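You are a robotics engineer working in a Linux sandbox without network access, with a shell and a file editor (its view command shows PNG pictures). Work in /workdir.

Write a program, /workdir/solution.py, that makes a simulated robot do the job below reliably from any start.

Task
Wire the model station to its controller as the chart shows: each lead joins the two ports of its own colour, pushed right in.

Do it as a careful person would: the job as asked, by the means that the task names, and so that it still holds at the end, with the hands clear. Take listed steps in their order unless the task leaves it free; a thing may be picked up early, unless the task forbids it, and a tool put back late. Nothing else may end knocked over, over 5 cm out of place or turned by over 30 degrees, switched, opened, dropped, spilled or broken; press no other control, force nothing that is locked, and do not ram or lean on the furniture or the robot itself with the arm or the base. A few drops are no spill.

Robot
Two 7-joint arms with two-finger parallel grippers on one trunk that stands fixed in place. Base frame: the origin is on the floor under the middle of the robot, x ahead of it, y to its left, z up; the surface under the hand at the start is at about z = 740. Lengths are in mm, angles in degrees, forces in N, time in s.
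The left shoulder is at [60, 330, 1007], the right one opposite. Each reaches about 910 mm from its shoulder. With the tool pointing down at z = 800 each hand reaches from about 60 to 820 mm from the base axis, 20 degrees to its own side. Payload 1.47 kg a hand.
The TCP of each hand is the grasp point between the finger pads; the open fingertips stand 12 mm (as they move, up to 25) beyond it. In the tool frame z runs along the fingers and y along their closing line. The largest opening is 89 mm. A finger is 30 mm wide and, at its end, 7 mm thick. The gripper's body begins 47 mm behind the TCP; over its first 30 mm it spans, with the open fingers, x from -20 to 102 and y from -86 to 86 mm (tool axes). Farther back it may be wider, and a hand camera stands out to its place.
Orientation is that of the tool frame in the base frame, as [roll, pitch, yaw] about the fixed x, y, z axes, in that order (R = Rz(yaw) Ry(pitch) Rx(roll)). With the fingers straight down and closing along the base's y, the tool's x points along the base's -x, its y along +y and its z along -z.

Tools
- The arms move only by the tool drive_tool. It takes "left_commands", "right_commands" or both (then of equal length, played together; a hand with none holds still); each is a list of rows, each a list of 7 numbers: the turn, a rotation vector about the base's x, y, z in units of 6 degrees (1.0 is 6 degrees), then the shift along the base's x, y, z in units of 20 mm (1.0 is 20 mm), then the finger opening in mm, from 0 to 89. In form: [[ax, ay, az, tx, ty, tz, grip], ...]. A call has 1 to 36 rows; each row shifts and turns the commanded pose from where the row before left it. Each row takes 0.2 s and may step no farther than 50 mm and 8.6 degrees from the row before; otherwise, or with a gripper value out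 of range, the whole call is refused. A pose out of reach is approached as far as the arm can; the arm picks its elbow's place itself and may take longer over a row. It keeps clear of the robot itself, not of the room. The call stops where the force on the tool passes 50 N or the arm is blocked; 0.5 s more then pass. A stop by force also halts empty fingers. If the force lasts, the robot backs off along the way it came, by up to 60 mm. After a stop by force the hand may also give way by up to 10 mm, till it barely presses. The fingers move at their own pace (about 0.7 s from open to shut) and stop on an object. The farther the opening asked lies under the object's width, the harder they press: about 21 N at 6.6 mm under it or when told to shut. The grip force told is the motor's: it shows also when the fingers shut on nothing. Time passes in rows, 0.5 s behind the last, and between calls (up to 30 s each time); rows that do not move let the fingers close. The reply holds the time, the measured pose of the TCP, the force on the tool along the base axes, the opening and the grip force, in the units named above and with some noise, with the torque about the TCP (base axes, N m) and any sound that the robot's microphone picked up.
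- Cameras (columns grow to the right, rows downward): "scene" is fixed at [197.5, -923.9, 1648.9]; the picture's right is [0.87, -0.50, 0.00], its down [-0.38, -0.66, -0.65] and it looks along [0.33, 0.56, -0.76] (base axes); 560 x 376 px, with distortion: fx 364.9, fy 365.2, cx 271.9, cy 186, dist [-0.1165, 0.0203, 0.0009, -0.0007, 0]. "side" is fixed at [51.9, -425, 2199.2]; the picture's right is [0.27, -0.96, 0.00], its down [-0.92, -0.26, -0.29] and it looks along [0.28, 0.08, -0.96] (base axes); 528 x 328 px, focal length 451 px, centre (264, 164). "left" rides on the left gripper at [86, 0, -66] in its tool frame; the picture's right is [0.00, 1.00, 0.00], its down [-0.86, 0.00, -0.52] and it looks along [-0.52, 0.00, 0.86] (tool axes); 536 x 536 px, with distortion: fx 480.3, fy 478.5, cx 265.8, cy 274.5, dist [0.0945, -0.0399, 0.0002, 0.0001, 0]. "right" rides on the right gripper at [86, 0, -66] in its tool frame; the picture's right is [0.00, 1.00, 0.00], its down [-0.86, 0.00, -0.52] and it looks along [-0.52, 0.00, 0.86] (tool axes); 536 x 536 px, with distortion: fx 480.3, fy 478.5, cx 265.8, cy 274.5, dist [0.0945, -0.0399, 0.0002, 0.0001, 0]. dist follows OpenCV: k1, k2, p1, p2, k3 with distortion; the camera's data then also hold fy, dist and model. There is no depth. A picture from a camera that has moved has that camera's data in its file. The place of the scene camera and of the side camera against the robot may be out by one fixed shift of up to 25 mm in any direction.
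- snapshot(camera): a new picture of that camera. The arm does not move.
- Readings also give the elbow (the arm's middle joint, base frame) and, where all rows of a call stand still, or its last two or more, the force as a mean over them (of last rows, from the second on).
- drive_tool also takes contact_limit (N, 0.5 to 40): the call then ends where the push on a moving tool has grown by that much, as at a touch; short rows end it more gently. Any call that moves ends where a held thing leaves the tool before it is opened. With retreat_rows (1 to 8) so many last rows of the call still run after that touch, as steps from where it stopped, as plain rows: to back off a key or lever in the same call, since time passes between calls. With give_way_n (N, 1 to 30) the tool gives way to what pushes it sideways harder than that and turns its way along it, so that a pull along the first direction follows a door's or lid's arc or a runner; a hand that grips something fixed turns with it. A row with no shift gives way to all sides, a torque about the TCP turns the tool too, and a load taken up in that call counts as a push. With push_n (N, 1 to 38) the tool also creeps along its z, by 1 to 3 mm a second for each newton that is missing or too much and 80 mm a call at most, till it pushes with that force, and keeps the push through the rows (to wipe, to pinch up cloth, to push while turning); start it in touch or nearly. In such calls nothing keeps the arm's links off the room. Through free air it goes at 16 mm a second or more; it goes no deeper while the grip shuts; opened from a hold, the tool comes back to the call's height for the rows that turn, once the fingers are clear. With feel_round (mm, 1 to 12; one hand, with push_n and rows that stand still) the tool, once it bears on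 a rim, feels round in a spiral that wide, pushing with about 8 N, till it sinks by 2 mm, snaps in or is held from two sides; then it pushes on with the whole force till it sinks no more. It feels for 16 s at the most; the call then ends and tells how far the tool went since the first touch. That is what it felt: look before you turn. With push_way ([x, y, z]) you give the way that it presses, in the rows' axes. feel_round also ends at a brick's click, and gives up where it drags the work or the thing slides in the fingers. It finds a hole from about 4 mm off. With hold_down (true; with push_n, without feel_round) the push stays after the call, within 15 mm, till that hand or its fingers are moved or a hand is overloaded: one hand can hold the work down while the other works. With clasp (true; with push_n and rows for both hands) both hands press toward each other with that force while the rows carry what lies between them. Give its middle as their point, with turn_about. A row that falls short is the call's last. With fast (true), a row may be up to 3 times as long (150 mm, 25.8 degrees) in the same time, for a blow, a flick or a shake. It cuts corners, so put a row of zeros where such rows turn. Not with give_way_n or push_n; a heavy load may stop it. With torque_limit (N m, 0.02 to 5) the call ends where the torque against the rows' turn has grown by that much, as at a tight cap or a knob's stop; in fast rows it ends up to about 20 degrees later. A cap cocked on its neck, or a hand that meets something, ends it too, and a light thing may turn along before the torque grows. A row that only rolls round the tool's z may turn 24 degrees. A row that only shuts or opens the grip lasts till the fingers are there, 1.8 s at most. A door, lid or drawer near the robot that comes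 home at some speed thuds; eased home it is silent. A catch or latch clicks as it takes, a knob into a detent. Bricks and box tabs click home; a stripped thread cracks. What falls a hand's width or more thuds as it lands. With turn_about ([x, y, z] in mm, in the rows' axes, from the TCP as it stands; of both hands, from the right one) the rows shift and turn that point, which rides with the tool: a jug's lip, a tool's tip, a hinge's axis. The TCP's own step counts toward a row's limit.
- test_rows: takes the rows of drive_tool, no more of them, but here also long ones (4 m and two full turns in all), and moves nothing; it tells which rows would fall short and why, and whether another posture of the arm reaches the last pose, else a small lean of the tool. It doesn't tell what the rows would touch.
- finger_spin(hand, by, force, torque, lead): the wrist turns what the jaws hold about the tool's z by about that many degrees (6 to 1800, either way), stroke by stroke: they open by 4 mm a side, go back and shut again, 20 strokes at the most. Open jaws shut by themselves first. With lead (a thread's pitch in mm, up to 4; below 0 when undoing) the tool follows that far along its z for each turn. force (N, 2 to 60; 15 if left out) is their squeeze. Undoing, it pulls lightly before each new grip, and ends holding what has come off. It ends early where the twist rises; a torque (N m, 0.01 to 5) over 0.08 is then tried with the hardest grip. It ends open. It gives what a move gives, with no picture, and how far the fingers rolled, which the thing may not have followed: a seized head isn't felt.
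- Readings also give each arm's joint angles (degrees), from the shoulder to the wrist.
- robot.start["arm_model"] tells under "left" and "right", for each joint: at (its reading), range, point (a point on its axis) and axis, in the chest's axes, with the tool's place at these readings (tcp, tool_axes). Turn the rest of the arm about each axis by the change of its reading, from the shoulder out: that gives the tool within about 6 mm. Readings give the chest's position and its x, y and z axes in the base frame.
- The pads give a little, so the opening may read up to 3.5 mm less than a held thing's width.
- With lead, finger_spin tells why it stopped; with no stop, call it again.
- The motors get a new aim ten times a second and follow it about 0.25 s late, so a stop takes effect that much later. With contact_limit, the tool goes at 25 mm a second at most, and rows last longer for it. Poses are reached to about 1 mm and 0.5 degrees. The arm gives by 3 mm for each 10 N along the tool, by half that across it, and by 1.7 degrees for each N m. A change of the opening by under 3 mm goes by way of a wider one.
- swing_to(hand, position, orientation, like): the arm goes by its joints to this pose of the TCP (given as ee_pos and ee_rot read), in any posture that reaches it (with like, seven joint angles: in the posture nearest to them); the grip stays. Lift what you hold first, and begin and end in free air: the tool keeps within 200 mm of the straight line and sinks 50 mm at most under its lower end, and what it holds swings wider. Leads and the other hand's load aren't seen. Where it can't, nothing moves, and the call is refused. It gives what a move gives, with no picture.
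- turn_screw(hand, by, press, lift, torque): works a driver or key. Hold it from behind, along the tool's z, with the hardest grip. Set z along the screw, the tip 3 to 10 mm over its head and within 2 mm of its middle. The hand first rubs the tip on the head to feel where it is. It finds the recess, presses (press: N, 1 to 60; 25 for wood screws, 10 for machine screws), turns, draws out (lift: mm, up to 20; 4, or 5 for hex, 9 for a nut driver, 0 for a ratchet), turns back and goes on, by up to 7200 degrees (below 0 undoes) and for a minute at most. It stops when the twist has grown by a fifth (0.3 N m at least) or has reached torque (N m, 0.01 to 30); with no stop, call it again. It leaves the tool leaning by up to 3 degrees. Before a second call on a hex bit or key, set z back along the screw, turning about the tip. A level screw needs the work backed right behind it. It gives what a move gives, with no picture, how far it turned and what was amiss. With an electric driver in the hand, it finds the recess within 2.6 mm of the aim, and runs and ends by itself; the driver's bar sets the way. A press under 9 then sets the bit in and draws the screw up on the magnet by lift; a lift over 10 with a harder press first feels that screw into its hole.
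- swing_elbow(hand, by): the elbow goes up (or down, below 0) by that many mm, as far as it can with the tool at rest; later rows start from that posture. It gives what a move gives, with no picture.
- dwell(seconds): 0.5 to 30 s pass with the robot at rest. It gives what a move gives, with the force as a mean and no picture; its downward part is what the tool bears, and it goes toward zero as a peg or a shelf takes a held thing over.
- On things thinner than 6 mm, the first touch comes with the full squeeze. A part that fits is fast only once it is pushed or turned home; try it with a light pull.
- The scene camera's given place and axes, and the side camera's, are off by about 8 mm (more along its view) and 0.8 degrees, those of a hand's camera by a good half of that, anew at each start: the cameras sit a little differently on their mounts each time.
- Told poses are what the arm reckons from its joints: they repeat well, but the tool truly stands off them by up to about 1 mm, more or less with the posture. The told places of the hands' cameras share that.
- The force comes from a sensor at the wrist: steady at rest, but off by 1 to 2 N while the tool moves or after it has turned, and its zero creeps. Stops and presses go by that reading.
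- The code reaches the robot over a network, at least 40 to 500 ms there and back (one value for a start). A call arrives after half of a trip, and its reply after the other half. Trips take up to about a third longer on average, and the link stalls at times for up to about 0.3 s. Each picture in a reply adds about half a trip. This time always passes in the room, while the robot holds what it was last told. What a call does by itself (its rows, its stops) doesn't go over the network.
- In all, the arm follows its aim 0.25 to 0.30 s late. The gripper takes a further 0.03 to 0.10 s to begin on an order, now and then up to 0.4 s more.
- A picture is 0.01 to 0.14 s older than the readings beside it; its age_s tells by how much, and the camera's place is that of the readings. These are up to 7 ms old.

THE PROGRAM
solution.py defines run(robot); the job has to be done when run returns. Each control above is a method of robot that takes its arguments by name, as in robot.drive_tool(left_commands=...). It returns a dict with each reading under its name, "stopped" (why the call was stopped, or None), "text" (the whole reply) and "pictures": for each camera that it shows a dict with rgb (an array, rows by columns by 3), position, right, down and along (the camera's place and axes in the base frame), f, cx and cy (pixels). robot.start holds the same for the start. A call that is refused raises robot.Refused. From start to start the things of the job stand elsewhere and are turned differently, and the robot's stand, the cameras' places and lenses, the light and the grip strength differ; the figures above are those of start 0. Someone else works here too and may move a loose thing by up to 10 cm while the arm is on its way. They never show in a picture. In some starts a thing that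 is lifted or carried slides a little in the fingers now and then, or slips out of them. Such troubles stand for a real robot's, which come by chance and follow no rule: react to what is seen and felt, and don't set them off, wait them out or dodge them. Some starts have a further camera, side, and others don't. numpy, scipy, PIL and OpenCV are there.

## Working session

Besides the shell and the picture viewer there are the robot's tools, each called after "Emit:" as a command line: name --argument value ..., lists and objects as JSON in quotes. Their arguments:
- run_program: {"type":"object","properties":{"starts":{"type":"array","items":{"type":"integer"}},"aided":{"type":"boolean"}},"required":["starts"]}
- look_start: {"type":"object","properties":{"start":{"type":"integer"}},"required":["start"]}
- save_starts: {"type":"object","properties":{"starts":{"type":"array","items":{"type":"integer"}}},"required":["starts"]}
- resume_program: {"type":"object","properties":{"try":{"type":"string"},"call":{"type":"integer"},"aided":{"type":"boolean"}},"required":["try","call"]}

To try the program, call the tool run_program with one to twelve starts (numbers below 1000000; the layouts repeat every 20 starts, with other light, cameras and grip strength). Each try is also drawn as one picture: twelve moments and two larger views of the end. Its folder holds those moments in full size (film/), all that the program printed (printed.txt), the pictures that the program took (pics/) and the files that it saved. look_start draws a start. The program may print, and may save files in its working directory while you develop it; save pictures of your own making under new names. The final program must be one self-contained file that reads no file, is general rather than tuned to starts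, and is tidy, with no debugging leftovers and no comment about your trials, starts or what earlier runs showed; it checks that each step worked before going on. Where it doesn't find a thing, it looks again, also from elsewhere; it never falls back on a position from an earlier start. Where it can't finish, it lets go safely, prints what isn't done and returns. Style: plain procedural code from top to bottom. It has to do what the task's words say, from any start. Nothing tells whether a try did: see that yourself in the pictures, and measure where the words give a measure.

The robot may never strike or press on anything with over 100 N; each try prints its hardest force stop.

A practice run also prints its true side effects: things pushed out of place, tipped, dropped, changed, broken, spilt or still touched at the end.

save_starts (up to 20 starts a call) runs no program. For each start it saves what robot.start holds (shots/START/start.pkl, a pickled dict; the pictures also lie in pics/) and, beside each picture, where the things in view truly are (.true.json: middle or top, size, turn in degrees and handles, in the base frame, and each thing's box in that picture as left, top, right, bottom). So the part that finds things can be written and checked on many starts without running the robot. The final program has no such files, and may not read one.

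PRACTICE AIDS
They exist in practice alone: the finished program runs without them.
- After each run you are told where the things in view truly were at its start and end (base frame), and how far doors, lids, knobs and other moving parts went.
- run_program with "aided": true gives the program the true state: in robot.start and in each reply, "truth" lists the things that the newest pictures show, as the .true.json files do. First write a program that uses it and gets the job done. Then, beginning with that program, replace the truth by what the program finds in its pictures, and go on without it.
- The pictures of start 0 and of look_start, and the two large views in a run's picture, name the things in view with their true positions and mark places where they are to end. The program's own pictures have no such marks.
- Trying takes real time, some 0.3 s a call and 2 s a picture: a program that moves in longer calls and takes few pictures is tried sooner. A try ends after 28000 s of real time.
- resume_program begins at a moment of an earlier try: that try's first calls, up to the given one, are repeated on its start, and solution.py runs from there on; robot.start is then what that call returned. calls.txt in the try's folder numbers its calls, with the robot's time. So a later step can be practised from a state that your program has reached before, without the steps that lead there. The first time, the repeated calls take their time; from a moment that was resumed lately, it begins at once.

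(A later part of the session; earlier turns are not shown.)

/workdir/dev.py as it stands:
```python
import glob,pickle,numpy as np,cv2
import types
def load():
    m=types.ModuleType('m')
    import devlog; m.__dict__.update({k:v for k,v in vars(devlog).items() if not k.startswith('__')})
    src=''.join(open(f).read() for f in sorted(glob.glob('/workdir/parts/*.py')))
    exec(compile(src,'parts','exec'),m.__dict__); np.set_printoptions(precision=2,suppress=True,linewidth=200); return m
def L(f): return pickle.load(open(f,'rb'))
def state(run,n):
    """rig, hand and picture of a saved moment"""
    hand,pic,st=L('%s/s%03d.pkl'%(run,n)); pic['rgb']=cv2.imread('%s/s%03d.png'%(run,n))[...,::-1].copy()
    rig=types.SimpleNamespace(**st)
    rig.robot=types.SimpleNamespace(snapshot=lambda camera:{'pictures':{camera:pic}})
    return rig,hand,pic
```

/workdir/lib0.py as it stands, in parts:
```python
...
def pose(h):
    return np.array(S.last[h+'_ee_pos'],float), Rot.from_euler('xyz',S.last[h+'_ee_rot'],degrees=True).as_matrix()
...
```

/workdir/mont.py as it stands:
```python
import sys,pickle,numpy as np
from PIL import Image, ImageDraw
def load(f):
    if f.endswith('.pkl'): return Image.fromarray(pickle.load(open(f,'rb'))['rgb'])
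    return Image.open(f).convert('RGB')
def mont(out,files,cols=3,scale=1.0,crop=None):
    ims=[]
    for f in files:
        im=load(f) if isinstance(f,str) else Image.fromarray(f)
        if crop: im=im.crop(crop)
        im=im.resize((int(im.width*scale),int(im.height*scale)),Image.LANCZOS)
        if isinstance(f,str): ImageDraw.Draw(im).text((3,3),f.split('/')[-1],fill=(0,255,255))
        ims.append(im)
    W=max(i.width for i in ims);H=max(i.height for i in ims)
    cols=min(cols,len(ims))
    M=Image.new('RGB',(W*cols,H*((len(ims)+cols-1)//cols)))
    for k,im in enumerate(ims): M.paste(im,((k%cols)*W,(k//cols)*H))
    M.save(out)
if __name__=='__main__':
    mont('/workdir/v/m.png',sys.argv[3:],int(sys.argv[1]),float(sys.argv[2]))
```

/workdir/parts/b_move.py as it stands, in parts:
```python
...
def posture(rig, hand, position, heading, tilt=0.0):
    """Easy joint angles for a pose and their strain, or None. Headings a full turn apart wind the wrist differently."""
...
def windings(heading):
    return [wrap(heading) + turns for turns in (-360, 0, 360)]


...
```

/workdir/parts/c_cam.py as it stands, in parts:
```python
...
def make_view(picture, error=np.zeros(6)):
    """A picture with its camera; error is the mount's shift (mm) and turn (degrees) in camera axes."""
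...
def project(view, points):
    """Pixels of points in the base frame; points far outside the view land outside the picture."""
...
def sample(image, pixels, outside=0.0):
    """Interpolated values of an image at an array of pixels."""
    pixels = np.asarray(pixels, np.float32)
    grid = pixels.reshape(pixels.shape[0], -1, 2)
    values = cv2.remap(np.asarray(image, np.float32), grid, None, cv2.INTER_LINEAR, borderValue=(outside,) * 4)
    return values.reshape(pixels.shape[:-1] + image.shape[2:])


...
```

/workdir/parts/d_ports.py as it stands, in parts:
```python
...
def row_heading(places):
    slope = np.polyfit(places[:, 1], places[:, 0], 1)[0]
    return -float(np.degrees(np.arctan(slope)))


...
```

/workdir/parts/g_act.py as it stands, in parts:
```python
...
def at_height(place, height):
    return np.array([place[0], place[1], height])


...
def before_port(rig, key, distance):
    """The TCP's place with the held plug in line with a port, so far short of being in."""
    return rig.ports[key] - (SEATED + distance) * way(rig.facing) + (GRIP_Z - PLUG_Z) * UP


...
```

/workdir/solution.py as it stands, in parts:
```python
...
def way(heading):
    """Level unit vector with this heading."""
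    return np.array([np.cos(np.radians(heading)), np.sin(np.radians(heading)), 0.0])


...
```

Emit:
run_program --starts '[0,2,18,5]'

```text
start 0: the program ran to its end; ended at 785 s after 372 calls; force stops 0; side effects: none; picture: runs/006_start0/film.png
truly, at the start (base frame, mm): yellow lead middle [714.0, -52.0, 743.0]; yellow plug middle [864.0, -40.0, 746.0], turned 82.0 degrees; yellow plug middle [859.0, -79.0, 746.0], turned 82.0 degrees; red lead middle [252.0, -243.0, 742.0]; red plug middle [231.0, -94.0, 746.0], turned 175.0 degrees; red plug middle [271.0, -97.0, 746.0], turned 175.0 degrees; blue lead middle [343.0, -299.0, 742.0]; blue plug middle [305.0, -153.0, 746.0], turned -179.0 degrees; blue plug middle [345.0, -152.0, 746.0], turned -179.0 degrees; white lead middle [427.0, -272.0, 742.0]; white plug middle [378.0, -129.0, 746.0], turned -174.0 degrees; white plug middle [418.0, -125.0, 746.0], turned -174.0 degrees; black lead middle [590.0, 138.0, 742.0]; black plug middle [741.0, 124.0, 746.0], turned 72.0 degrees; black plug middle [729.0, 86.0, 746.0], turned 72.0 degrees; green lead middle [688.0, -19.0, 743.0]
truly, at the end (base frame, mm): yellow lead middle [400.0, -504.0, 771.0]; yellow plug middle [505.0, -680.0, 781.0], turned -84.0 degrees; yellow plug middle [497.0, -314.0, 781.0], turned 73.0 degrees; red lead middle [432.0, -415.0, 766.0]; red plug middle [507.0, -588.0, 781.0], turned -84.0 degrees; red plug middle [495.0, -222.0, 781.0], turned 91.0 degrees; blue lead middle [408.0, -558.0, 755.0]; blue plug middle [510.0, -726.0, 781.0], turned 87.0 degrees; blue plug middle [503.0, -452.0, 781.0], turned 93.0 degrees; white lead middle [401.0, -581.0, 752.0]; white plug middle [509.0, -772.0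, 781.0], turned 92.0 degrees; white plug middle [500.0, -406.0, 781.0], turned 90.0 degrees; black lead middle [397.0, -411.0, 758.0]; black plug middle [506.0, -542.0, 781.0], turned 90.0 degrees; black plug middle [497.0, -268.0, 781.0], turned 91.0 degrees; green lead middle [371.0, -508.0, 757.0]
All six leads are plugged in.

start 2: the program ran to its end; ended at 652 s after 324 calls; force stops 0; side effects: none; picture: runs/006_start2/film.png
truly, at the start (base frame, mm): yellow lead middle [673.0, 243.0, 743.0]; yellow plug middle [823.0, 217.0, 748.0], turned 95.0 degrees; yellow plug middle [812.0, 205.0, 746.0], turned 86.0 degrees; red lead middle [283.0, 15.0, 744.0]; blue lead middle [352.0, 34.0, 743.0]; blue plug middle [305.0, 178.0, 746.0], turned -175.0 degrees; blue plug middle [345.0, 181.0, 746.0], turned -175.0 degrees; white lead middle [427.0, 64.0, 745.0]; white plug middle [393.0, 211.0, 746.0], turned -180.0 degrees; white plug middle [433.0, 211.0, 746.0], turned 180.0 degrees; black lead middle [692.0, 381.0, 742.0]; black plug middle [820.0, 460.0, 746.0], turned 109.0 degrees; black plug middle [833.0, 423.0, 746.0], turned 109.0 degrees; green lead middle [765.0, 192.0, 743.0]; green plug middle [911.0, 230.0, 746.0], turned 94.0 degrees; green plug middle [915.0, 190.0, 746.0], turned 95.0 degrees
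truly, at the end (base frame, mm): yellow lead middle [402.0, -221.0, 764.0]; yellow plug middle [503.0, -400.0, 781.0], turned 93.0 degrees; yellow plug middle [484.0, -35.0, 781.0], turned 92.0 degrees; red lead middle [420.0, -137.0, 761.0]; red plug middle [498.0, -308.0, 781.0], turned 90.0 degrees; red plug middle [479.0, 57.0, 781.0], turned 91.0 degrees; blue lead middle [382.0, -283.0, 755.0]; blue plug middle [500.0, -446.0, 781.0], turned 92.0 degrees; blue plug middle [492.0, -173.0, 781.0], turned 93.0 degrees; white lead middle [392.0, -307.0, 752.0]; white plug middle [504.0, -492.0, 781.0], turned 93.0 degrees; white plug middle [489.0, -127.0, 781.0], turned 92.0 degrees; black lead middle [396.0, -137.0, 763.0]; black plug middle [496.0, -262.0, 781.0], turned 88.0 degrees; black plug middle [483.0, 11.0, 781.0], turned 92.0 degrees; green lead middle [418.0, -211.0, 763.0]
All six leads are plugged in.

start 18: the program ran to its end; ended at 845 s after 436 calls; force stops 0; side effects: none; picture: runs/006_start18/film.png
truly, at the start (base frame, mm): yellow lead middle [700.0, 128.0, 742.0]; yellow plug middle [849.0, 106.0, 746.0], turned 69.0 degrees; yellow plug middle [835.0, 69.0, 746.0], turned 69.0 degrees; red lead middle [343.0, -153.0, 742.0]; red plug middle [289.0, -13.0, 746.0], turned -170.0 degrees; red plug middle [328.0, -5.0, 746.0], turned -169.0 degrees; blue lead middle [389.0, -120.0, 743.0]; blue plug middle [361.0, 28.0, 746.0], turned 179.0 degrees; blue plug middle [401.0, 28.0, 746.0], turned 180.0 degrees; white lead middle [482.0, -97.0, 742.0]; white plug middle [439.0, 48.0, 746.0], turned -176.0 degrees; white plug middle [478.0, 50.0, 746.0], turned -176.0 degrees; black lead middle [669.0,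 355.0, 734.0]; black plug middle [808.0, 305.0, 746.0], turned -118.0 degrees; black plug middle [788.0, 268.0, 746.0], turned 61.0 degrees; green lead middle [625.0, 202.0, 743.0]
truly, at the end (base frame, mm): yellow lead middle [466.0, -306.0, 770.0]; yellow plug middle [553.0, -489.0, 781.0], turned -96.0 degrees; yellow plug middle [563.0, -123.0, 781.0], turned 92.0 degrees; red lead middle [495.0, -222.0, 769.0]; red plug middle [559.0, -397.0, 781.0], turned -87.0 degrees; red plug middle [564.0, -31.0, 781.0], turned 88.0 degrees; blue lead middle [456.0, -398.0, 756.0]; blue plug middle [556.0, -535.0, 781.0], turned 87.0 degrees; blue plug middle [561.0, -261.0, 781.0], turned 88.0 degrees; white lead middle [459.0, -389.0, 753.0]; white plug middle [557.0, -581.0, 781.0], turned 88.0 degrees; white plug middle [562.0, -215.0, 781.0], turned 89.0 degrees; black lead middle [411.0, -5.0, 746.0]; black plug middle [424.0, 170.0, 750.0], turned -171.0 degrees; black plug middle [535.0, 68.0, 746.0], turned 142.0 degrees; green lead middle [457.0, -310.0, 757.0]
Not plugged in: black at the controller, black at the station

start 5: the program ran to its end; ended at 1528 s after 624 calls; force stops 0; side effects: none; picture: runs/006_start5/film.png
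truly, at the start (base frame, mm): yellow lead middle [594.0, 218.0, 743.0]; yellow plug middle [734.0, 163.0, 746.0], turned 56.0 degrees; yellow plug middle [712.0, 130.0, 746.0], turned 56.0 degrees; red lead middle [269.0, -92.0, 744.0]; red plug middle [268.0, 56.0, 746.0], turned -176.0 degrees; blue lead middle [332.0, -72.0, 743.0]; blue plug middle [305.0, 76.0, 746.0], turned 177.0 degrees; blue plug middle [345.0, 75.0, 746.0], turned 177.0 degrees; white lead middle [440.0, -30.0, 742.0]; white plug middle [429.0, 120.0, 746.0], turned 171.0 degrees; white plug middle [468.0, 115.0, 746.0], turned 171.0 degrees; black lead middle [623.0, 323.0, 742.0]; black plug middle [770.0, 356.0, 746.0], turned 94.0 degrees; black plug middle [773.0, 317.0, 746.0], turned 94.0 degrees; green lead middle [746.0, 68.0, 742.0]; green plug middle [873.0, 149.0, 746.0], turned 110.0 degrees
truly, at the end (base frame, mm): yellow lead middle [412.0, -280.0, 769.0]; yellow plug middle [509.0, -460.0, 781.0], turned 90.0 degrees; yellow plug middle [506.0, -94.0, 781.0], turned -87.0 degrees; red lead middle [321.0, -88.0, 749.0]; red plug middle [500.0, -2.0, 781.0], turned 88.0 degrees; blue lead middle [403.0, -370.0, 760.0]; blue plug middle [510.0, -506.0, 781.0], turned 94.0 degrees; blue plug middle [507.0, -232.0, 781.0], turned 89.0 degrees; white lead middle [403.0, -366.0, 752.0]; white plug middle [507.0, -552.0, 781.0], turned 89.0 degrees; white plug middle [507.0, -186.0, 781.0], turned 90.0 degrees; black lead middle [335.0, -60.0, 749.0]; black plug middle [353.0, 110.0, 746.0], turned -172.0 degrees; black plug middle [504.0, -48.0, 781.0], turned 89.0 degrees; green lead middle [746.0, 68.0, 742.0]; green plug middle [873.0, 149.0, 746.0], turned 110.0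 degrees
Not plugged in: green at the controller, black at the station, red at the station, green at the station
```

```bash
cd /workdir; cut -c1-260 runs/006_start0/log.txt | head -60
```

```text
11|21 survey 12 [-1.4  1.   5.6 -0.  -0.  -0.2]
11|21 ports [-1.4  1.   5.6 -0.   0.  -0.2] 1.8 {('controller', 'red'): [506.9, -223.4, 780.3], ('controller', 'black'): [508.2, -269.4, 780.4], ('controller', 'yellow'): [509.7, -315.1, 780.6], ('controller', 'green'): [511.2, -361.0, 780.6], ('controller', '
18|38 left [ 0.8  4.2 -2.1  0.   0.2  0.2] [ 1.1  4.2 -2.1  0.   0.1  0.2]
21|47 search right [('red', 1, 70, [([234.0, -95.0], 86.0, 0.94), ([274.0, -98.0], 88.0, 0.93)]), ('black', 0, 0, []), ('yellow', 0, 0, []), ('green', 0, 0, []), ('white', 2, 43, [([380.0, -128.0], 96.0, 0.92), ([420.0, -124.0], 97.0, 0.92)]), ('blue', 1, 39, 
21|47 === round 0 red 0
21|47 plan ('controller', 'red') [273.5 -98.5 746. ] 88.0 namespace(hand='left', start=88.0, end=1.7831899567405003)
24|55 close [([233.0, -93.5], 85.0, 0.93), ([272.0, -97.0], 88.0, 0.92)]
26|59 down True [ 0.3  0.7 -0.2] 30
27|60 shut 12.0 [ 0.3  0.1 -0.1]
31|66 port offset [0.1 0.8 0. ]
33|71 ready [-0.8  0.6 -0.9] 12.0
34|79 feel short -1.5 [25.5  0.9  1.2] ['chest position: [-0.1, 0.2, 1006.8]', 'chest axes: [[1.0, 0.0001, 0.0], [-0.0001, 1.0, -0.0001], [0.0, 0.0001, 1.0]]', 'heard: snap', 'stopped in row 3 (left hand): it sank and bears again, or is held from two sides; th
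35|80 pull gave 0.2 [ 5.5 -2.7 -2.7] 12.0
38|84 plan ('station', 'red') [234.5 -95.  746. ] 86.0 namespace(hand='right', start=86.0, end=1.7831899567405003)
41|92 close [([231.0, -94.5], 85.0, 0.93)]
43|96 down True [-0.6  0.1  0.7] 30
44|97 shut 12.4 [0.5 0.  0. ]
48|104 port offset [0. 1. 0.]
50|109 ready [-0.2 -0.7 -0.1] 12.4
51|114 feel short 0.1 [23.9  1.   0.9] ['chest position: [-0.1, 0.1, 1006.8]', 'chest axes: [[1.0, 0.0001, 0.0], [-0.0001, 1.0, 0.0], [0.0, 0.0, 1.0]]', 'heard: snap', 'stopped in row 3 (right hand): it sank and bears again, or is held from two sides; the comm
52|115 pull gave 0.2 [ 8.  -1.2 -3.3] 12.4
58|124 search right [('black', 0, 0, []), ('yellow', 0, 0, []), ('green', 0, 0, []), ('white', 4, 33, [([380.0, -129.0], 96.0, 0.92), ([420.0, -124.0], 98.0, 0.91)]), ('blue', 1, 48, [([306.0, -154.0], 92.0, 0.91), ([346.0, -152.0], 94.0, 0.9)])]
58|124 === round 1 blue 0
58|124 plan ('controller', 'blue') [ 346. -152.  746.] 94.0 namespace(hand='right', start=94.0, end=1.7831899567405003)
60|127 close [([305.0, -153.5], 92.0, 0.9), ([344.5, -152.0], 94.0, 0.89)]
62|132 down True [-0.2  0.7 -0.2] 30
63|133 shut 12.0 [-0.4  0.2 -0.3]
67|139 port offset [-0.3  0.8  0. ]
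69|144 ready [ 0.2  0.4 -0.1] 12.0
70|150 feel short -1.4 [25.3  2.2  0.6] ['chest position: [-0.1, 0.1, 1006.8]', 'chest axes: [[1.0, 0.0001, 0.0], [-0.0001, 1.0, 0.0], [0.0, 0.0, 1.0]]', 'heard: snap', 'stopped in row 3 (right hand): it sank and bears again, or is held from two sides; the com
71|151 pull gave 0.2 [ 7.6 -0.9 -4. ] 12.0
74|156 plan ('station', 'blue') [ 306.5 -154.   746. ] 92.0 namespace(hand='right', start=92.0, end=1.7831899567405003)
77|161 close [([303.5, -153.0], 93.0, 0.9)]
79|165 down True [-0.2 -0.2 -0.3] 30
80|167 shut 12.4 [-0.4  0.5  0.3]
84|174 port offset [0.2 0.2 0. ]
86|178 ready [ 0.8 -0.3 -0.5] 12.4
87|182 feel short 0.5 [23.5  1.6  0.2] ['the right tool went since the first touch: [11.1, 1.1, 1.1]', 'chest position: [0.1, -0.0, 1006.8]', 'chest axes: [[1.0, 0.0001, -0.0001], [-0.0001, 1.0, 0.0001], [0.0001, -0.0001, 1.0]]', 'stopped in row 3 (right hand)
88|184 pull gave 0.6 [ 8.2 -2.3 -3.8] 12.4
94|192 search right [('black', 0, 0, []), ('yellow', 0, 0, []), ('green', 0, 0, []), ('white', 4, 44, [([380.0, -128.0], 95.0, 0.93), ([420.0, -124.0], 98.0, 0.92)])]
94|192 === round 2 white 0
94|192 plan ('controller', 'white') [ 419.5 -124.5  746. ] 98.0 namespace(hand='right', start=98.0, end=1.7831899567405003)
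96|196 close [([378.0, -128.5], 96.0, 0.88), ([417.5, -124.5], 99.0, 0.88)]
98|201 down True [ 0.1 -0.2 -0.2] 30
99|202 shut 12.0 [ 0.  -0.4 -0.4]
103|208 port offset [-0.4  0.9  0. ]
105|213 ready [ 0.2 -0.2 -0.5] 12.0
106|220 feel short 0.6 [23.3  1.8 -0.6] ['chest position: [-0.1, 0.1, 1006.8]', 'chest axes: [[1.0, 0.0, 0.0], [0.0, 1.0, 0.0], [0.0, 0.0, 1.0]]', 'heard: snap', 'stopped in row 3 (right hand): it sank and bears again, or is held from two sides; the commanded 
107|222 pull gave 0.2 [ 7.4  0.3 -4.7] 12.0
110|226 plan ('station', 'white') [ 380.  -128.5  746. ] 95.0 namespace(hand='right', start=95.0, end=1.7831899567405003)
113|230 close [([378.5, -132.5], 99.0, 0.88)]
115|234 down True [-0.3  0.2  0.8] 30
116|236 shut 12.4 [ 0.1  0.2 -0.1]
120|243 port offset [0.2 0.3 0. ]
122|248 ready [ 0.5 -0.2 -0.7] 12.4
123|252 feel short 2.3 [21.7  1.   1.6] ['the right tool went since the first touch: [9.4, 0.8, 1.7]', 'chest position: [-0.1, 0.1, 1006.8]', 'chest axes: [[1.0, 0.0001, 0.0], [-0.0001, 1.0, 0.0], [0.0, 0.0, 1.0]]', 'stopped in row 3 (right hand): it sank and 
124|254 pull gave 1.4 [ 3.7 -0.3 -0.8] 12.4
130|262 search right [('black', 0, 0, []), ('yellow', 0, 0, []), ('green', 0, 0, [])]
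134|270 search left [('black', 1, 90, [([742.0, 120.0], -17.0, 0.84), ([730.0, 82.0], -15.0, 0.82)]), ('yellow', 2, 43, [([861.0, -83.0], -6.0, 0.92), ([866.0, -44.0], -8.0, 0.92)]), ('green', 2, 37, [([824.0, 46.0], 14.0, 0.9), ([835.0, 8.0], 16.0, 0.89)])]
134|270 === round 3 black 0
```

View /workdir/runs/006_start0/film.png

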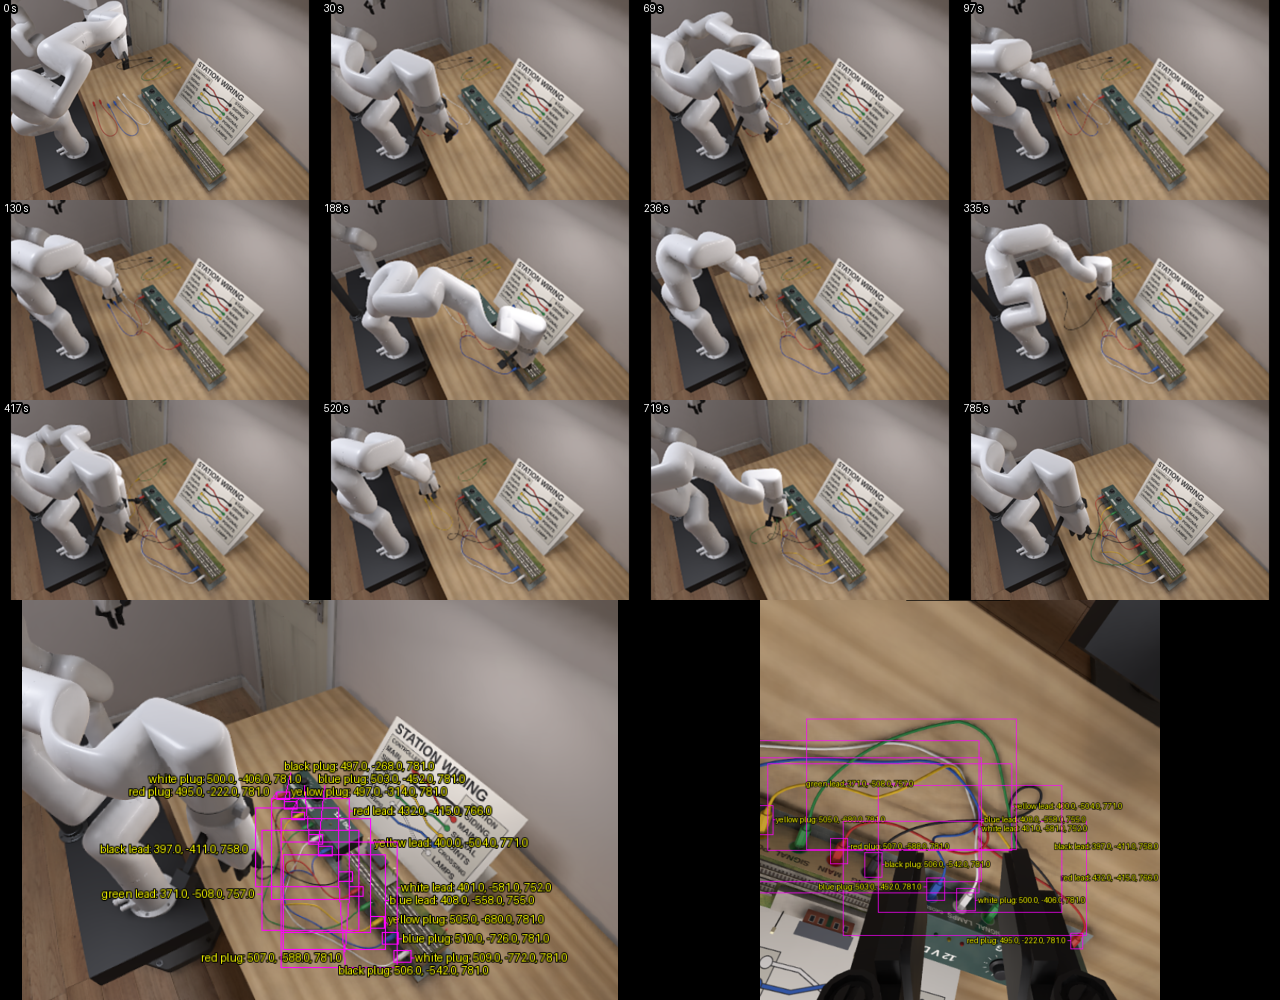

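```bash
cd /workdir && ls runs/006_start0 | grep -v '^[st][0-9]'; ls runs/006_start0/film; ls runs/006_start0/pics | head -4; cat > lg.sh <<'E'
#!/bin/bash
# compact log
sed -e "s/'chest position[^']*', //; s/'chest axes[^']*', //; s/'stopped in row [0-9]* (\(left\|right\) hand): it sank and bears again.*/SANK/; s/'the \(left\|right\) tool went since the first touch:/went/; s/namespace//; s/; the commanded pose.*//; s/np.float64//g" $1/log.txt | cut -c1-${2:-200}
E
chmod +x lg.sh; for s in 0 2 18 5; do echo == $s; ./lg.sh runs/006_start$s | grep -A1 feel | grep -v '^--' | paste - - | cut -c1-190; done; python3 -c "
from dev import *
for s in (0,2,18,5):
    p,f=L(f'runs/006_start{s}/ports.pkl'); print(s,' '.join('%s(%.1f,%.0f)'%(k[1][:3],v[0]-11.5,v[1]) for k,v in p.items()))"
```

```text
calls.txt
film
film.png
log.txt
pics
ports.pkl
printed.txt
solution.py
00_0s.png
01_30s.png
02_69s.png
03_97s.png
04_130s.png
05_188s.png
06_236s.png
07_335s.png
08_417s.png
09_520s.png
10_719s.png
11_785s.png
000_left.json
000_left.png
000_right.json
000_right.png
== 0
34|79 feel short -1.5 [25.5  0.9  1.2] ['heard: snap', SANK	35|80 pull gave 0.2 [ 5.5 -2.7 -2.7] 12.0
51|114 feel short 0.1 [23.9  1.   0.9] ['heard: snap', SANK	52|115 pull gave 0.2 [ 8.  -1.2 -3.3] 12.4
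70|150 feel short -1.4 [25.3  2.2  0.6] ['heard: snap', SANK	71|151 pull gave 0.2 [ 7.6 -0.9 -4. ] 12.0
87|182 feel short 0.5 [23.5  1.6  0.2] [went [11.1, 1.1, 1.1]', SANK	88|184 pull gave 0.6 [ 8.2 -2.3 -3.8] 12.4
106|220 feel short 0.6 [23.3  1.8 -0.6] ['heard: snap', SANK	107|222 pull gave 0.2 [ 7.4  0.3 -4.7] 12.0
123|252 feel short 2.3 [21.7  1.   1.6] [went [9.4, 0.8, 1.7]', SANK	124|254 pull gave 1.4 [ 3.7 -0.3 -0.8] 12.4
161|335 feel short -1.7 [25.7  1.7  0.5] ['heard: snap', SANK	162|337 pull gave 0.2 [ 7.5  0.5 -4.9] 12.0
178|368 feel short -2.1 [26.1  1.8  1.2] ['heard: snap', SANK	179|369 pull gave 0.2 [ 7.  -1.  -4.4] 12.4
251|539 feel short 1.4 [22.5  0.9 -0.7] ['heard: snap', SANK	252|540 pull gave 0.3 [ 7.9  0.7 -4.6] 12.4
268|571 feel short 2.5 [21.5  1.2  0.5] [went [9.0, 0.9, 1.3]', SANK	269|572 pull gave 1.4 [ 3.7 -0.6 -1.9] 12.4
324|692 feel short -1.0 [24.9  1.8  0.1] ['heard: snap', SANK	325|694 pull gave 0.4 [ 8.3  0.7 -3.7] 12.0
343|730 feel short 1.6 [22.3  1.   1.3] [went [9.3, 0.9, 1.5]', SANK	344|732 pull gave 1.6 [ 3.9 -0.2 -1. ] 12.0
367|776 feel short 1.4 [22.5  1.4  1.8] [went [8.9, 0.7, 1.9]', SANK	368|778 pull gave 0.9 [ 4.5 -1.1 -1.6] 12.4
== 2
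33|72 feel short 2.2 [21.8  1.1  0.5] ['heard: snap', SANK	34|74 pull gave 0.1 [ 5.3 -1.1 -2.5] 12.0
50|107 feel short -0.9 [24.9  1.8  2.5] ['heard: snap', SANK	51|108 pull gave 0.1 [ 6.3 -0.2 -3.3] 12.4
71|147 feel short -1.9 [25.9  1.8  1.3] ['heard: snap', SANK	72|148 pull gave 0.1 [ 4.3 -1.6 -1.6] 12.0
88|180 feel short 1.2 [22.8  1.1  2.4] [went [10.7, 1.3, 2.2]', SANK	89|181 pull gave 0.7 [ 7.8  0.1 -3.7] 12.4
109|218 feel short -1.3 [25.3  1.2  1.3] ['heard: snap', SANK	110|220 pull gave 0.1 [ 4.  -2.4 -2.1] 12.0
126|250 feel short 2.2 [21.7  1.2  1.6] [went [9.8, 1.7, 2.1]', SANK	127|252 pull gave 1.0 [ 3.9  0.6 -2. ] 12.0
165|332 feel short -0.7 [24.7  0.6  0.5] ['heard: snap', SANK	166|333 pull gave 0.0 [ 5.3 -1.  -2.3] 12.0
182|366 feel short -2.2 [26.1  2.3  2.8] ['heard: snap', SANK	183|367 pull gave 0.2 [ 6.6  0.2 -3.8] 12.4
221|450 feel short 0.7 [23.3  1.   1.1] ['heard: snap', SANK	222|452 pull gave 0.2 [ 8.1 -1.9 -3.1] 12.4
238|481 feel short 1.8 [22.2  1.3  1.8] [went [10.0, 0.5, 1.9]', SANK	239|482 pull gave 2.8 [ 3.   0.2 -0.8] 12.4
262|526 feel short -2.5 [26.4  1.7  2.5] ['heard: snap', SANK	263|527 pull gave 0.1 [ 5.9  0.1 -3.7] 12.4
302|605 feel short -1.3 [25.3  1.2  1.6] ['heard: snap', SANK	303|607 pull gave 0.1 [ 4.6 -1.3 -2.1] 12.4
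319|640 feel short -2.1 [26.   1.6  2.5] ['heard: snap', SANK	320|642 pull gave 0.1 [ 6.2  0.7 -3.7] 12.0
== 18
33|66 feel short -1.2 [25.2  0.3  1.2] ['heard: snap', SANK	34|68 pull gave 0.2 [ 6.8  0.5 -3.7] 12.0
50|95 feel short 0.3 [23.7  0.3  2. ] ['heard: snap', SANK	51|96 pull gave 0.4 [ 8.3 -1.  -3.6] 12.0
70|130 feel short -0.3 [24.3 -0.4  2.6] ['heard: snap', SANK	71|132 pull gave 0.1 [ 4.5 -1.7 -2.6] 12.0
87|160 feel short 2.1 [21.9  0.   1.1] [went [10.0, 0.9, 1.9]', SANK	88|161 pull gave 2.9 [ 2.8  0.1 -1.2] 12.4
111|202 feel short 2.1 [21.9 -0.2  1.8] [went [9.4, -0.5, 2.0]', SANK	112|203 pull gave 1.9 [ 3.1 -0.1 -1.6] 12.4
135|239 feel short -1.5 [25.5  0.   2.5] ['heard: snap', SANK	136|241 pull gave 0.2 [ 5.8 -0.2 -3.4] 12.4
154|270 feel short -2.6 [26.6  0.6  1.5] ['heard: snap', SANK	155|272 pull gave 0.1 [ 6.3  0.3 -3.4] 12.0
171|299 feel short -1.9 [25.9 -0.1  0.9] ['heard: snap', SANK	172|300 pull gave 0.1 [ 5.5 -1.5 -3. ] 12.4
211|380 feel short -0.4 [24.4 -0.3  0.9] ['heard: snap', SANK	212|381 pull gave 0.2 [ 5.3 -2.9 -1.9] 12.0
228|415 feel short 2.0 [22.   0.4  2.4] [went [10.5, 3.2, 4.0]', SANK	229|416 pull gave 0.2 [ 5.2 -0.1 -4. ] 12.4
267|491 feel short -0.4 [24.4 -0.6  2.7] ['heard: snap', SANK	268|493 pull gave 0.2 [ 5.1 -2.7 -2.8] 12.0
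284|522 feel short 1.8 [22.2  0.4  2.3] [went [9.2, 0.5, 1.7]', SANK	285|523 pull gave 0.6 [ 4.5  0.  -2.4] 12.4
== 5
34|82 feel short 1.8 [22.2  0.1  2.6] [went [9.3, 0.1, 2.1]', SANK	35|83 pull gave 0.1 [ 5.1 -1.8 -2.3] 11.8
223|552 feel short -3.2 [27.2  0.3  1.8] ['heard: snap', SANK	224|553 pull gave 0.1 [ 4.7 -1.9 -1.9] 11.8
240|590 feel short 2.3 [21.7 -0.3  0.8] [went [9.4, 0.9, 1.7]', SANK	241|591 pull gave 0.9 [ 4.5 -0.3 -2.6] 11.8
261|634 feel short -1.0 [25.   0.3  1.4] ['heard: snap', SANK	262|635 pull gave 0.2 [ 6.9 -4.9 -2.7] 11.8
279|672 feel short 2.8 [21.3 -0.1  2.1] [went [10.5, 0.5, 2.1]', SANK	280|674 pull gave 0.5 [ 8.3 -0.6 -3.4] 12.6
303|719 feel short 1.3 [22.7  0.5  1.5] [went [11.1, 0.3, 1.6]', SANK	304|721 pull gave 0.2 [ 7.8 -1.4 -3.6] 11.8
342|810 feel short -0.9 [24.9  0.1  1.9] ['heard: snap', SANK	343|811 pull gave 0.1 [ 5.2 -1.5 -2.3] 12.6
359|848 feel short 1.5 [22.5  0.3  0.5] ['heard: snap', SANK	360|850 pull gave 0.1 [ 7.3 -1.3 -4.2] 12.6
408|967 feel short -0.2 [24.2  0.4  2.2] ['heard: snap', SANK	409|968 pull gave 0.2 [ 8.1 -2.6 -3.1] 11.8
0 red(495.4,-223) bla(496.7,-269) yel(498.2,-315) gre(499.7,-361) whi(501.3,-407) blu(502.6,-453) bla(505.3,-543) red(506.8,-589) gre(508.1,-635) yel(509.6,-681) blu(511.1,-727) whi(512.5,-773)
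2 red(478.8,57) bla(481.1,11) yel(483.3,-35) gre(485.5,-81) whi(487.9,-127) blu(490.3,-173) bla(494.6,-263) red(496.8,-309) gre(499.1,-355) yel(501.4,-401) blu(503.6,-447) whi(505.9,-493)
18 red(563.9,-32) bla(563.3,-78) yel(562.7,-124) gre(562.1,-170) whi(561.5,-216) blu(560.8,-262) bla(559.7,-352) red(559.1,-398) gre(558.5,-444) yel(557.9,-490) blu(557.4,-536) whi(556.8,-582)
5 red(503.8,-1) bla(504.5,-47) yel(505.0,-93) gre(505.6,-139) whi(506.2,-185) blu(506.8,-231) bla(508.0,-321) red(508.6,-367) gre(509.2,-413) yel(509.9,-459) blu(510.5,-505) whi(511.0,-551)
```

```bash
cd /workdir && ./lg.sh runs/006_start5 230 | grep -v -e ready -e pull -e 'feel' -e ' down True' -e ' ports ' | head -120
```

```text
11|24 survey 12 [ 5.8 -7.9  5.9  0.1  0.1 -0.1]
18|40 left [ 0.5  2.2 -2.  -0.1  0.1  0. ] [-0.3  1.7 -1.8 -0.3  0.4 -0.1]
21|50 search right [('red', 1, 48, [([228.0, 52.0], 95.0, 0.94), ([267.0, 55.0], 97.0, 0.93)]), ('black', 0, 0, []), ('yellow', 1, 9, []), ('green', 0, 0, []), ('white', 1, 52, [([428.0, 120.0], 82.0, 0.94), ([468.0, 114.0], 84.0,
21|50 === round 0 red 0
21|50 plan ('controller', 'red') [267.  55. 746.] 97.0 (hand='left', start=97.0, end=0.7532134001513668)
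24|58 close [([229.0, 54.0], 95.0, 0.93), ([268.0, 57.5], 97.0, 0.92)]
27|65 shut 11.8 [-0.2  0.1  0. ]
31|72 port offset [ 0.4 -0.8  0. ]
38|88 plan ('station', 'red') [227.5  52.  746. ] 95.0 (hand='right', start=455.0, end=360.75321340015137)
41|98 close [([227.0, 53.0], 96.0, 0.93)]
44|105 shut 12.6 [ 0.  -0.3 -0.1]
56|132 search right [('red', 1, 39, [([225.0, 52.0], 96.0, 0.94)])]
56|132 === round 1 red 0
56|132 plan ('station', 'red') [225.   52.5 746. ] 96.0 (hand='right', start=456.0, end=360.75321340015137)
58|141 close [([226.0, 52.5], 95.0, 0.94)]
61|149 shut 12.6 [ 0.2 -0.2  0.3]
73|177 search right [('red', 1, 42, [([224.0, 52.0], 95.0, 0.94)])]
73|177 === round 2 red 1
73|177 plan ('station', 'red') [224.   52.5 746. ] 95.0 (hand='right', start=455.0, end=360.75321340015137)
75|185 close [([224.5, 53.5], 94.0, 0.93)]
78|191 shut 12.6 [ 0.1 -0.1  0.2]
90|218 search right [('red', 1, 43, [([224.0, 52.0], 94.0, 0.94)])]
90|218 === round 3 red 2
90|218 plan ('station', 'red') [223.5  52.  746. ] 94.0 (hand='right', start=454.0, end=360.75321340015137)
92|227 close [([223.5, 53.0], 94.0, 0.93)]
95|233 shut 11.8 [ 0.1  0.1 -0.1]
107|261 search right [('red', 1, 46, [([222.0, 54.0], 94.0, 0.94)])]
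107|261 === round 4 red 3
107|261 plan ('station', 'red') [222.   53.5 746. ] 94.0 (hand='right', start=454.0, end=360.75321340015137)
109|269 close [([222.5, 54.0], 94.0, 0.93)]
112|276 shut 11.8 [0. 0. 0.]
124|303 search right [('red', 1, 56, [([222.0, 54.0], 95.0, 0.94)])]
124|303 === round 5 red 4
124|303 plan ('station', 'red') [222.   54.5 746. ] 95.0 (hand='right', start=455.0, end=360.75321340015137)
126|311 close [([222.5, 54.5], 94.0, 0.93)]
129|318 shut 11.8 [0.3 0.2 0.3]
141|346 search right [('red', 1, 47, [([222.0, 54.0], 94.0, 0.94)])]
141|346 === round 6 red 5
141|346 plan ('station', 'red') [222.  54. 746.] 94.0 (hand='right', start=454.0, end=360.75321340015137)
143|354 close [([222.0, 55.0], 94.0, 0.93)]
146|361 shut 12.6 [0.2 0.3 0.1]
158|389 search right [('red', 1, 51, [([221.0, 54.0], 94.0, 0.94)])]
158|389 === round 7 red 6
158|389 plan ('station', 'red') [221.  54. 746.] 94.0 (hand='right', start=454.0, end=360.75321340015137)
160|397 close [([221.5, 54.5], 94.0, 0.93)]
163|404 shut 12.6 [ 0.  -0.1 -0.1]
175|432 search right [('red', 1, 49, [([220.0, 54.0], 95.0, 0.94)])]
175|432 === round 8 red 7
175|432 plan ('station', 'red') [220.  54. 746.] 95.0 (hand='right', start=455.0, end=360.75321340015137)
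177|440 close [([220.5, 54.5], 94.0, 0.93)]
180|447 shut 12.6 [ 0.1  0.  -0.2]
192|476 search right [('red', 1, 46, [([220.0, 54.0], 94.0, 0.94)])]
192|476 === round 9 red 8
192|476 plan ('station', 'red') [219.5  53.5 746. ] 94.0 (hand='right', start=454.0, end=360.75321340015137)
194|484 close [([219.5, 54.0], 94.0, 0.93)]
197|491 shut 12.6 [0.  0.  0.1]
209|519 search right [('black', 0, 0, []), ('yellow', 1, 9, []), ('green', 0, 0, []), ('white', 3, 43, [([428.0, 120.0], 82.0, 0.93), ([468.0, 114.0], 84.0, 0.93)]), ('blue', 3, 60, [([304.0, 75.0], 88.0, 0.91), ([344.0, 74.0], 90
209|519 === round 10 white 0
209|519 plan ('controller', 'white') [467.5 114.  746. ] 84.0 (hand='left', start=84.0, end=0.7532134001513668)
213|528 close [([429.0, 121.5], 82.0, 0.91), ([468.5, 116.0], 84.0, 0.88)]
216|535 shut 11.8 [-0.1  0.  -0.1]
220|541 port offset [ 0.3 -0.6  0. ]
227|558 plan ('station', 'white') [428.5 120.  746. ] 82.0 (hand='right', start=82.0, end=0.7532134001513668)
230|566 close [([427.5, 120.5], 82.0, 0.9)]
233|572 shut 12.6 [ 0.3 -0.3  0.3]
237|580 port offset [ 0.5 -0.1  0. ]
247|600 search right [('black', 0, 0, []), ('yellow', 1, 9, []), ('green', 0, 0, []), ('blue', 1, 66, [([304.0, 75.0], 88.0, 0.91), ([344.0, 74.0], 90.0, 0.91)])]
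247|600 === round 11 blue 0
247|600 plan ('controller', 'blue') [343.5  74.  746. ] 90.0 (hand='left', start=90.0, end=0.7532134001513668)
251|610 close [([304.5, 77.5], 88.0, 0.91), ([344.5, 76.0], 90.0, 0.9)]
254|617 shut 11.8 [ 0.2 -0.4  0.2]
258|624 port offset [ 0.5 -0.6  0. ]
265|638    >> drive_tool ['left hand out of reach, approached as far as the arm can: row 3 (row 3: the arm is stretched; short by 10.0 mm and 0.0 degrees)']
265|640 plan ('station', 'blue') [303.5  75.  746. ] 88.0 (hand='right', start=88.0, end=0.7532134001513668)
266|640    >> drive_tool ['left hand out of reach, approached as far as the arm can: row 2 (row 2: the arm is stretched; short by 8.0 mm and 0.0 degrees)']
269|648 close [([303.5, 75.0], 89.0, 0.9)]
272|656 shut 12.6 [ 0.   0.  -0.2]
276|663 port offset [ 0.5 -0.2  0. ]
286|684    >> drive_tool ["stopped in row 5 (right hand): the force on the tool changed by as much as was asked
291|694 search right [('blue', 1, 60, [([304.0, 75.0], 89.0, 0.91)])]
291|694 === round 12 blue 0
291|694 plan ('station', 'blue') [303.5  75.  746. ] 89.0 (hand='right', start=89.0, end=0.7532134001513668)
293|697 close [([303.5, 76.0], 88.0, 0.91)]
296|704 shut 11.8 [ 0.  -0.1  0.4]
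300|710 port offset [ 0.3 -0.3  0. ]
310|729 search right [('black', 0, 0, []), ('yellow', 1, 9, []), ('green', 0, 0, [])]
314|738 search left [('black', 3, 23, [([774.0, 318.0], 6.0, 0.78), ([771.0, 358.0], 5.0, 0.77)]), ('yellow', 1, 96, [([734.0, 164.0], -34.0, 0.94), ([711.0, 131.0], -32.0, 0.91)]), ('green', 2, 52, [([872.0, 150.0], 19.0, 0.91), 
314|738 === round 13 yellow 0
314|738 fetch yellow left (place=array([500.1, 274.3, 746. ]), heading=53.5972607454205) 53.6 180.8 150
318|745    >> drive_tool ["stopped in row 7 (left hand): the force on the tool changed by as much as was asked
318|747 touch [502.1 273.8 765.4] (place=array([501.9, 274.1, 746. ]), heading=49.306446913616526)
320|750 cable 3.0
324|766 laid True 3.0
329|777 search right [('black', 0, 0, []), ('yellow', 1, 78, [([308.0, 78.0], 78.0, 0.94), ([372.0, 86.0], 87.0, 0.92)]), ('green', 0, 0, [])]
329|777 === round 14 yellow 1
329|777 plan ('controller', 'yellow') [372.5  86.5 746. ] 87.0 (hand='left', start=87.0, end=0.7532134001513668)
333|786 close [([308.5, 80.0], 78.0, 0.93), ([373.5, 88.5], 86.0, 0.91)]
336|793 shut 12.6 [ 0.  -0.1 -0.2]
339|798 port offset [ 0.6 -0.6  0. ]
346|816 plan ('station', 'yellow') [307.5  77.5 746. ] 78.0 (hand='right', start=78.0, end=0.7532134001513668)
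349|823 close [([307.5, 79.0], 83.0, 0.93)]
352|829 shut 11.8 [0.4 0.3 0.1]
356|836 port offset [ 0.4 -0.1  0. ]
366|859 search right [('black', 0, 0, []), ('green', 0, 0, [])]
370|868 search left [('black', 3, 36, [([774.0, 318.0], 6.0, 0.77), ([770.0, 357.0], 4.0, 0.76)]), ('green', 2, 57, [([872.0, 151.0], 19.0, 0.91), ([885.0, 114.0], 21.0, 0.89)])]
370|868 === round 15 green 0
373|877 search right [('black', 0, 0, []), ('green', 0, 0, [])]
375|880 search right [('black', 2, 29, []), ('green', 0, 0, [])]
377|884 search right [('black', 0, 29, []), ('green', 0, 0, [])]
380|894 search left [('black', 4, 72, [([774.0, 319.0], 5.0, 0.8), ([771.0, 358.0], 4.0, 0.79)]), ('green', 2, 25, [])]
380|894 === round 16 black 0
380|894 fetch black left (place=array([507.1, 306.3, 746. ]), heading=95.93953932748568) 95.9 180.8 150
384|904    >> drive_tool ["stopped in row 8 (left hand): the force on the tool changed by as much as was asked
384|906 touch [510.9 308.2 765.6] (place=array([511.7, 308. , 746. ]), heading=104.1016594364187)
386|909 cable 1.9
390|925 laid True 1.9
395|936 search right [('black', 2, 54, [([327.0, 106.0], 89.0, 0.88), ([382.0, 97.0], 89.0, 0.87)]), ('green', 0, 0, [])]
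395|936 === round 17 black 1
395|936 plan ('controller', 'black') [381.5  97.  746. ] 89.0 (hand='left', start=89.0, end=0.7532134001513668)
399|946 close [([328.0, 108.0], 88.0, 0.89), ([382.5, 99.0], 89.0, 0.88)]
```

```bash
cd /workdir && sed -n 44,56p runs/006_start5/calls.txt | tr '\n' ';'; cat > t_a.py <<'E'
from dev import *
m=load()
rig,hand,pic=state('runs/006_start5',41)
key=('station','red')
for end in m.windings(rig.facing):
    for d,z in ((-5,801),(25,880)):
      for dy in (0,46,-46):
        p=m.at_height(m.before_port(rig,key,d),z)+[0,dy,0]; print(round(end),p,m.posture(rig,'right',p,end))
for w in (95,455):
    for z in (766.5,880): print(w,m.posture(rig,'right',np.array([228,43,z]),w))
E
python3 t_a.py | grep -v '^-359'; ./lg.sh runs/006_start5 230 | grep -v -e ready -e pull -e 'feel' -e ' down True' -e ' ports ' | sed -n '121,150p'; python3 mont.py 3 0.8 runs/006_start5/s370.png runs/006_start5/t370.png runs/006_start5/s380.png
```

```text
44 104.6 s drive_tool;45 106.7 s drive_tool;46 109.5 s swing_to;47 111.9 s drive_tool;48 113.8 s swing_to;49 116.5 s swing_to;50 118.4 s drive_tool;51 120.4 s drive_tool;52 121.8 s drive_tool;53 123.8 s drive_tool;54 125.8 s drive_tool;55 132.4 s swing_to;56 132.9 s snapshot;1 [ 504.65 -367.33  801.  ] namespace(angles=array([ 34.1 ,  14.85, -38.54, 133.02,  15.66,  36.29, 163.02]), strain=72.34339254290529)
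1 [ 504.65 -321.33  801.  ] namespace(angles=array([ 52.6 ,  18.27, -51.08, 132.86,  23.46,  37.79, 163.28]), strain=93.54758021214545)
1 [ 504.65 -413.33  801.  ] namespace(angles=array([ 14.2 ,  13.75, -24.63, 131.92,   9.72,  35.94, 161.54]), strain=48.04244074737306)
1 [ 474.65 -367.72  880.  ] None
1 [ 474.65 -321.72  880.  ] None
1 [ 474.65 -413.72  880.  ] namespace(angles=array([-18.63,  -1.97,   7.2 , 134.57,   0.34,  47.39, 167.57]), strain=39.26598146164186)
361 [ 504.65 -367.33  801.  ] namespace(angles=array([ -63.74,   22.65,   58.82,  131.93,  -30.76,   40.09, -163.28]), strain=108.57863984055618)
361 [ 504.65 -321.33  801.  ] namespace(angles=array([ -49.06,   17.77,   49.79,  132.92,  -22.47,   37.55, -163.26]), strain=91.14962555086875)
361 [ 504.65 -413.33  801.  ] namespace(angles=array([ -74.19,   28.75,   64.32,  129.78,  -38.73,   43.85, -163.64]), strain=123.08434847788193)
361 [ 474.65 -367.72  880.  ] namespace(angles=array([  80.96,  -27.71,  -82.35,  134.03,  -34.15,   55.19, -160.  ]), strain=125.61531469553412)
361 [ 474.65 -321.72  880.  ] None
361 [ 474.65 -413.72  880.  ] None
95 namespace(angles=array([ 65.76,  11.37,   0.  , 141.79,   0.  ,  26.84, 150.76]), strain=0.004515164851896852)
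95 namespace(angles=array([ 65.76,  -4.48,   0.  , 137.39,  -0.  ,  47.09, 150.76]), strain=0.004226849722948882)
455 namespace(angles=array([ -10.6 ,   43.76,   74.47,  136.68,  -61.57,   49.27, -166.33]), strain=164.11364258124482)
455 namespace(angles=array([ 160.05,  -66.07,  -77.78,  131.59,  -64.2 ,   82.85, -162.4 ]), strain=167.34100383831088)
402|953 shut 12.6 [-0.4  0.  -0.1]
405|958 port offset [ 0.7 -0.8  0. ]
412|973 plan ('station', 'black') [327. 106. 746.] 89.0 None
415|979 search right [('black', 3, 39, [([326.0, 106.0], 89.0, 0.88)])]
415|979 === round 18 black 0
415|979 plan ('station', 'black') [326.5 105.5 746. ] 89.0 None
415|979 shift black left (place=array([325.6,  56. , 746. ]), heading=86.51784281137859) 86.5 90.8
421|991    >> drive_tool ["stopped in row 7 (left hand): the force on the tool changed by as much as was asked
421|994 touch [326.6  52.5 765.3] (place=array([325.7,  53.7, 746. ]), heading=84.55889604398318)
423|996 cable 3.0
426|1008 shifted True 3.0
431|1018 search right [('black', 3, 53, [([350.0, 111.0], 96.0, 0.87)])]
431|1018 === round 19 black 1
431|1018 plan ('station', 'black') [349.5 111.  746. ] 96.0 None
431|1018 shift black left (place=array([353.5,  64. , 746. ]), heading=90.0) 90.0 90.8
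437|1030    >> drive_tool ["stopped in row 8 (left hand): the force on the tool changed by as much as was asked
437|1033 touch [355.   66.9 765.4] (place=array([354.4,  67. , 746. ]), heading=89.00637053838578)
439|1036 cable 3.0
442|1047 shifted True 3.0
447|1056 search right [('black', 3, 49, [([350.0, 101.0], 94.0, 0.85)])]
447|1056 === round 20 black 2
447|1056 plan ('station', 'black') [350.5 101.  746. ] 94.0 None
447|1056 shift black left (place=array([353.5,  51. , 746. ]), heading=87.34451210807781) 87.3 90.8
453|1068    >> drive_tool ["stopped in row 8 (left hand): the force on the tool changed by as much as was asked
453|1071 touch [355.2  49.7 765.5] (place=array([354.5,  49.8, 746. ]), heading=84.53102864279813)
455|1073 cable 3.0
458|1086 shifted True 3.0
463|1095 search right [('black', 2, 56, [([400.0, 111.0], 92.0, 0.87)])]
463|1095 === round 21 black 3
463|1095 plan ('station', 'black') [400. 111. 746.] 92.0 None
```

View /workdir/v/m.png

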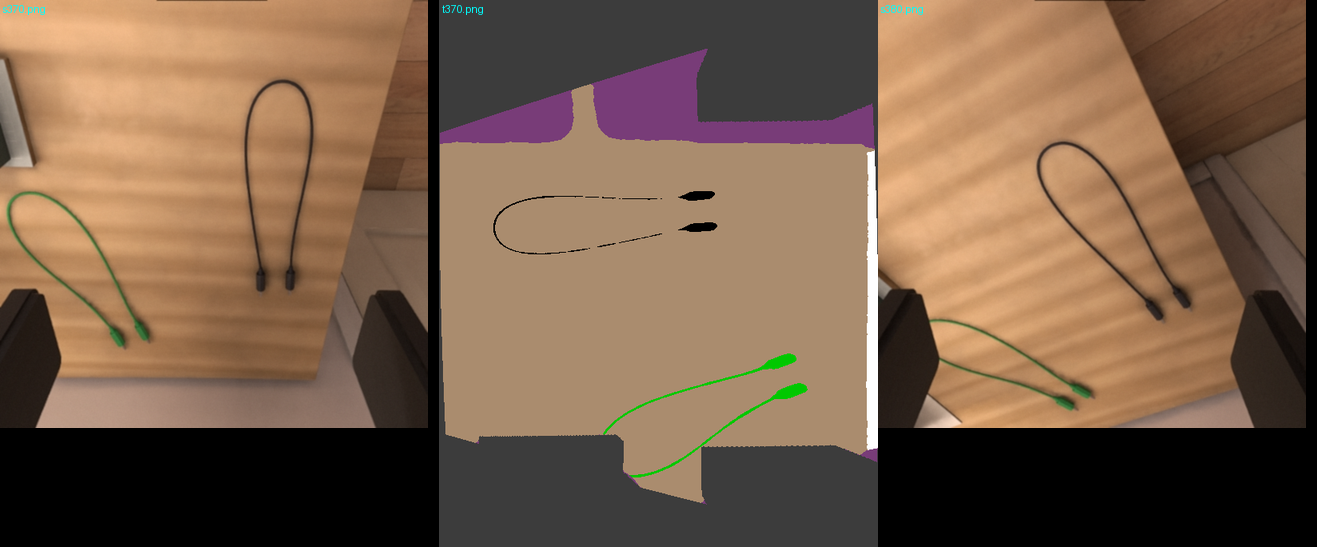

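```bash
cd /workdir && cat > t_b.py <<'E'
from dev import *
from mont import mont
m=load()
P=L('ports.pkl')
ims=[]
for st in (0,2,4,5,7,14,18,19):
    pp=P[st][1]; hd=m.row_heading(pp)
    pic=L(f'runs/004_start{st}/l1.pkl'); v=m.make_view(pic)
    l,d=np.mgrid[250:-150:-1,-50:400]
    pts=np.append(pp[0][:2],740)+d[...,None]*m.way(hd)+l[...,None]*m.way(hd+90)
    im=np.uint8(m.sample(pic['rgb'],m.project(v,pts))).copy()
    for k in range(0,400,50):
        im[k,::3]=(0,255,255); im[::3,k]=(0,255,255)
    im[250]=(255,0,0); im[:,50]=(255,0,0)
    cv2.putText(im,'%d hd %.0f y0 %d'%(st,hd,pp[0,1]),(5,15),0,0.5,(255,255,255))
    ims.append(im)
mont('v/m.png',ims,4,0.9)
E
python3 t_b.py
```

```text
(no output)
```

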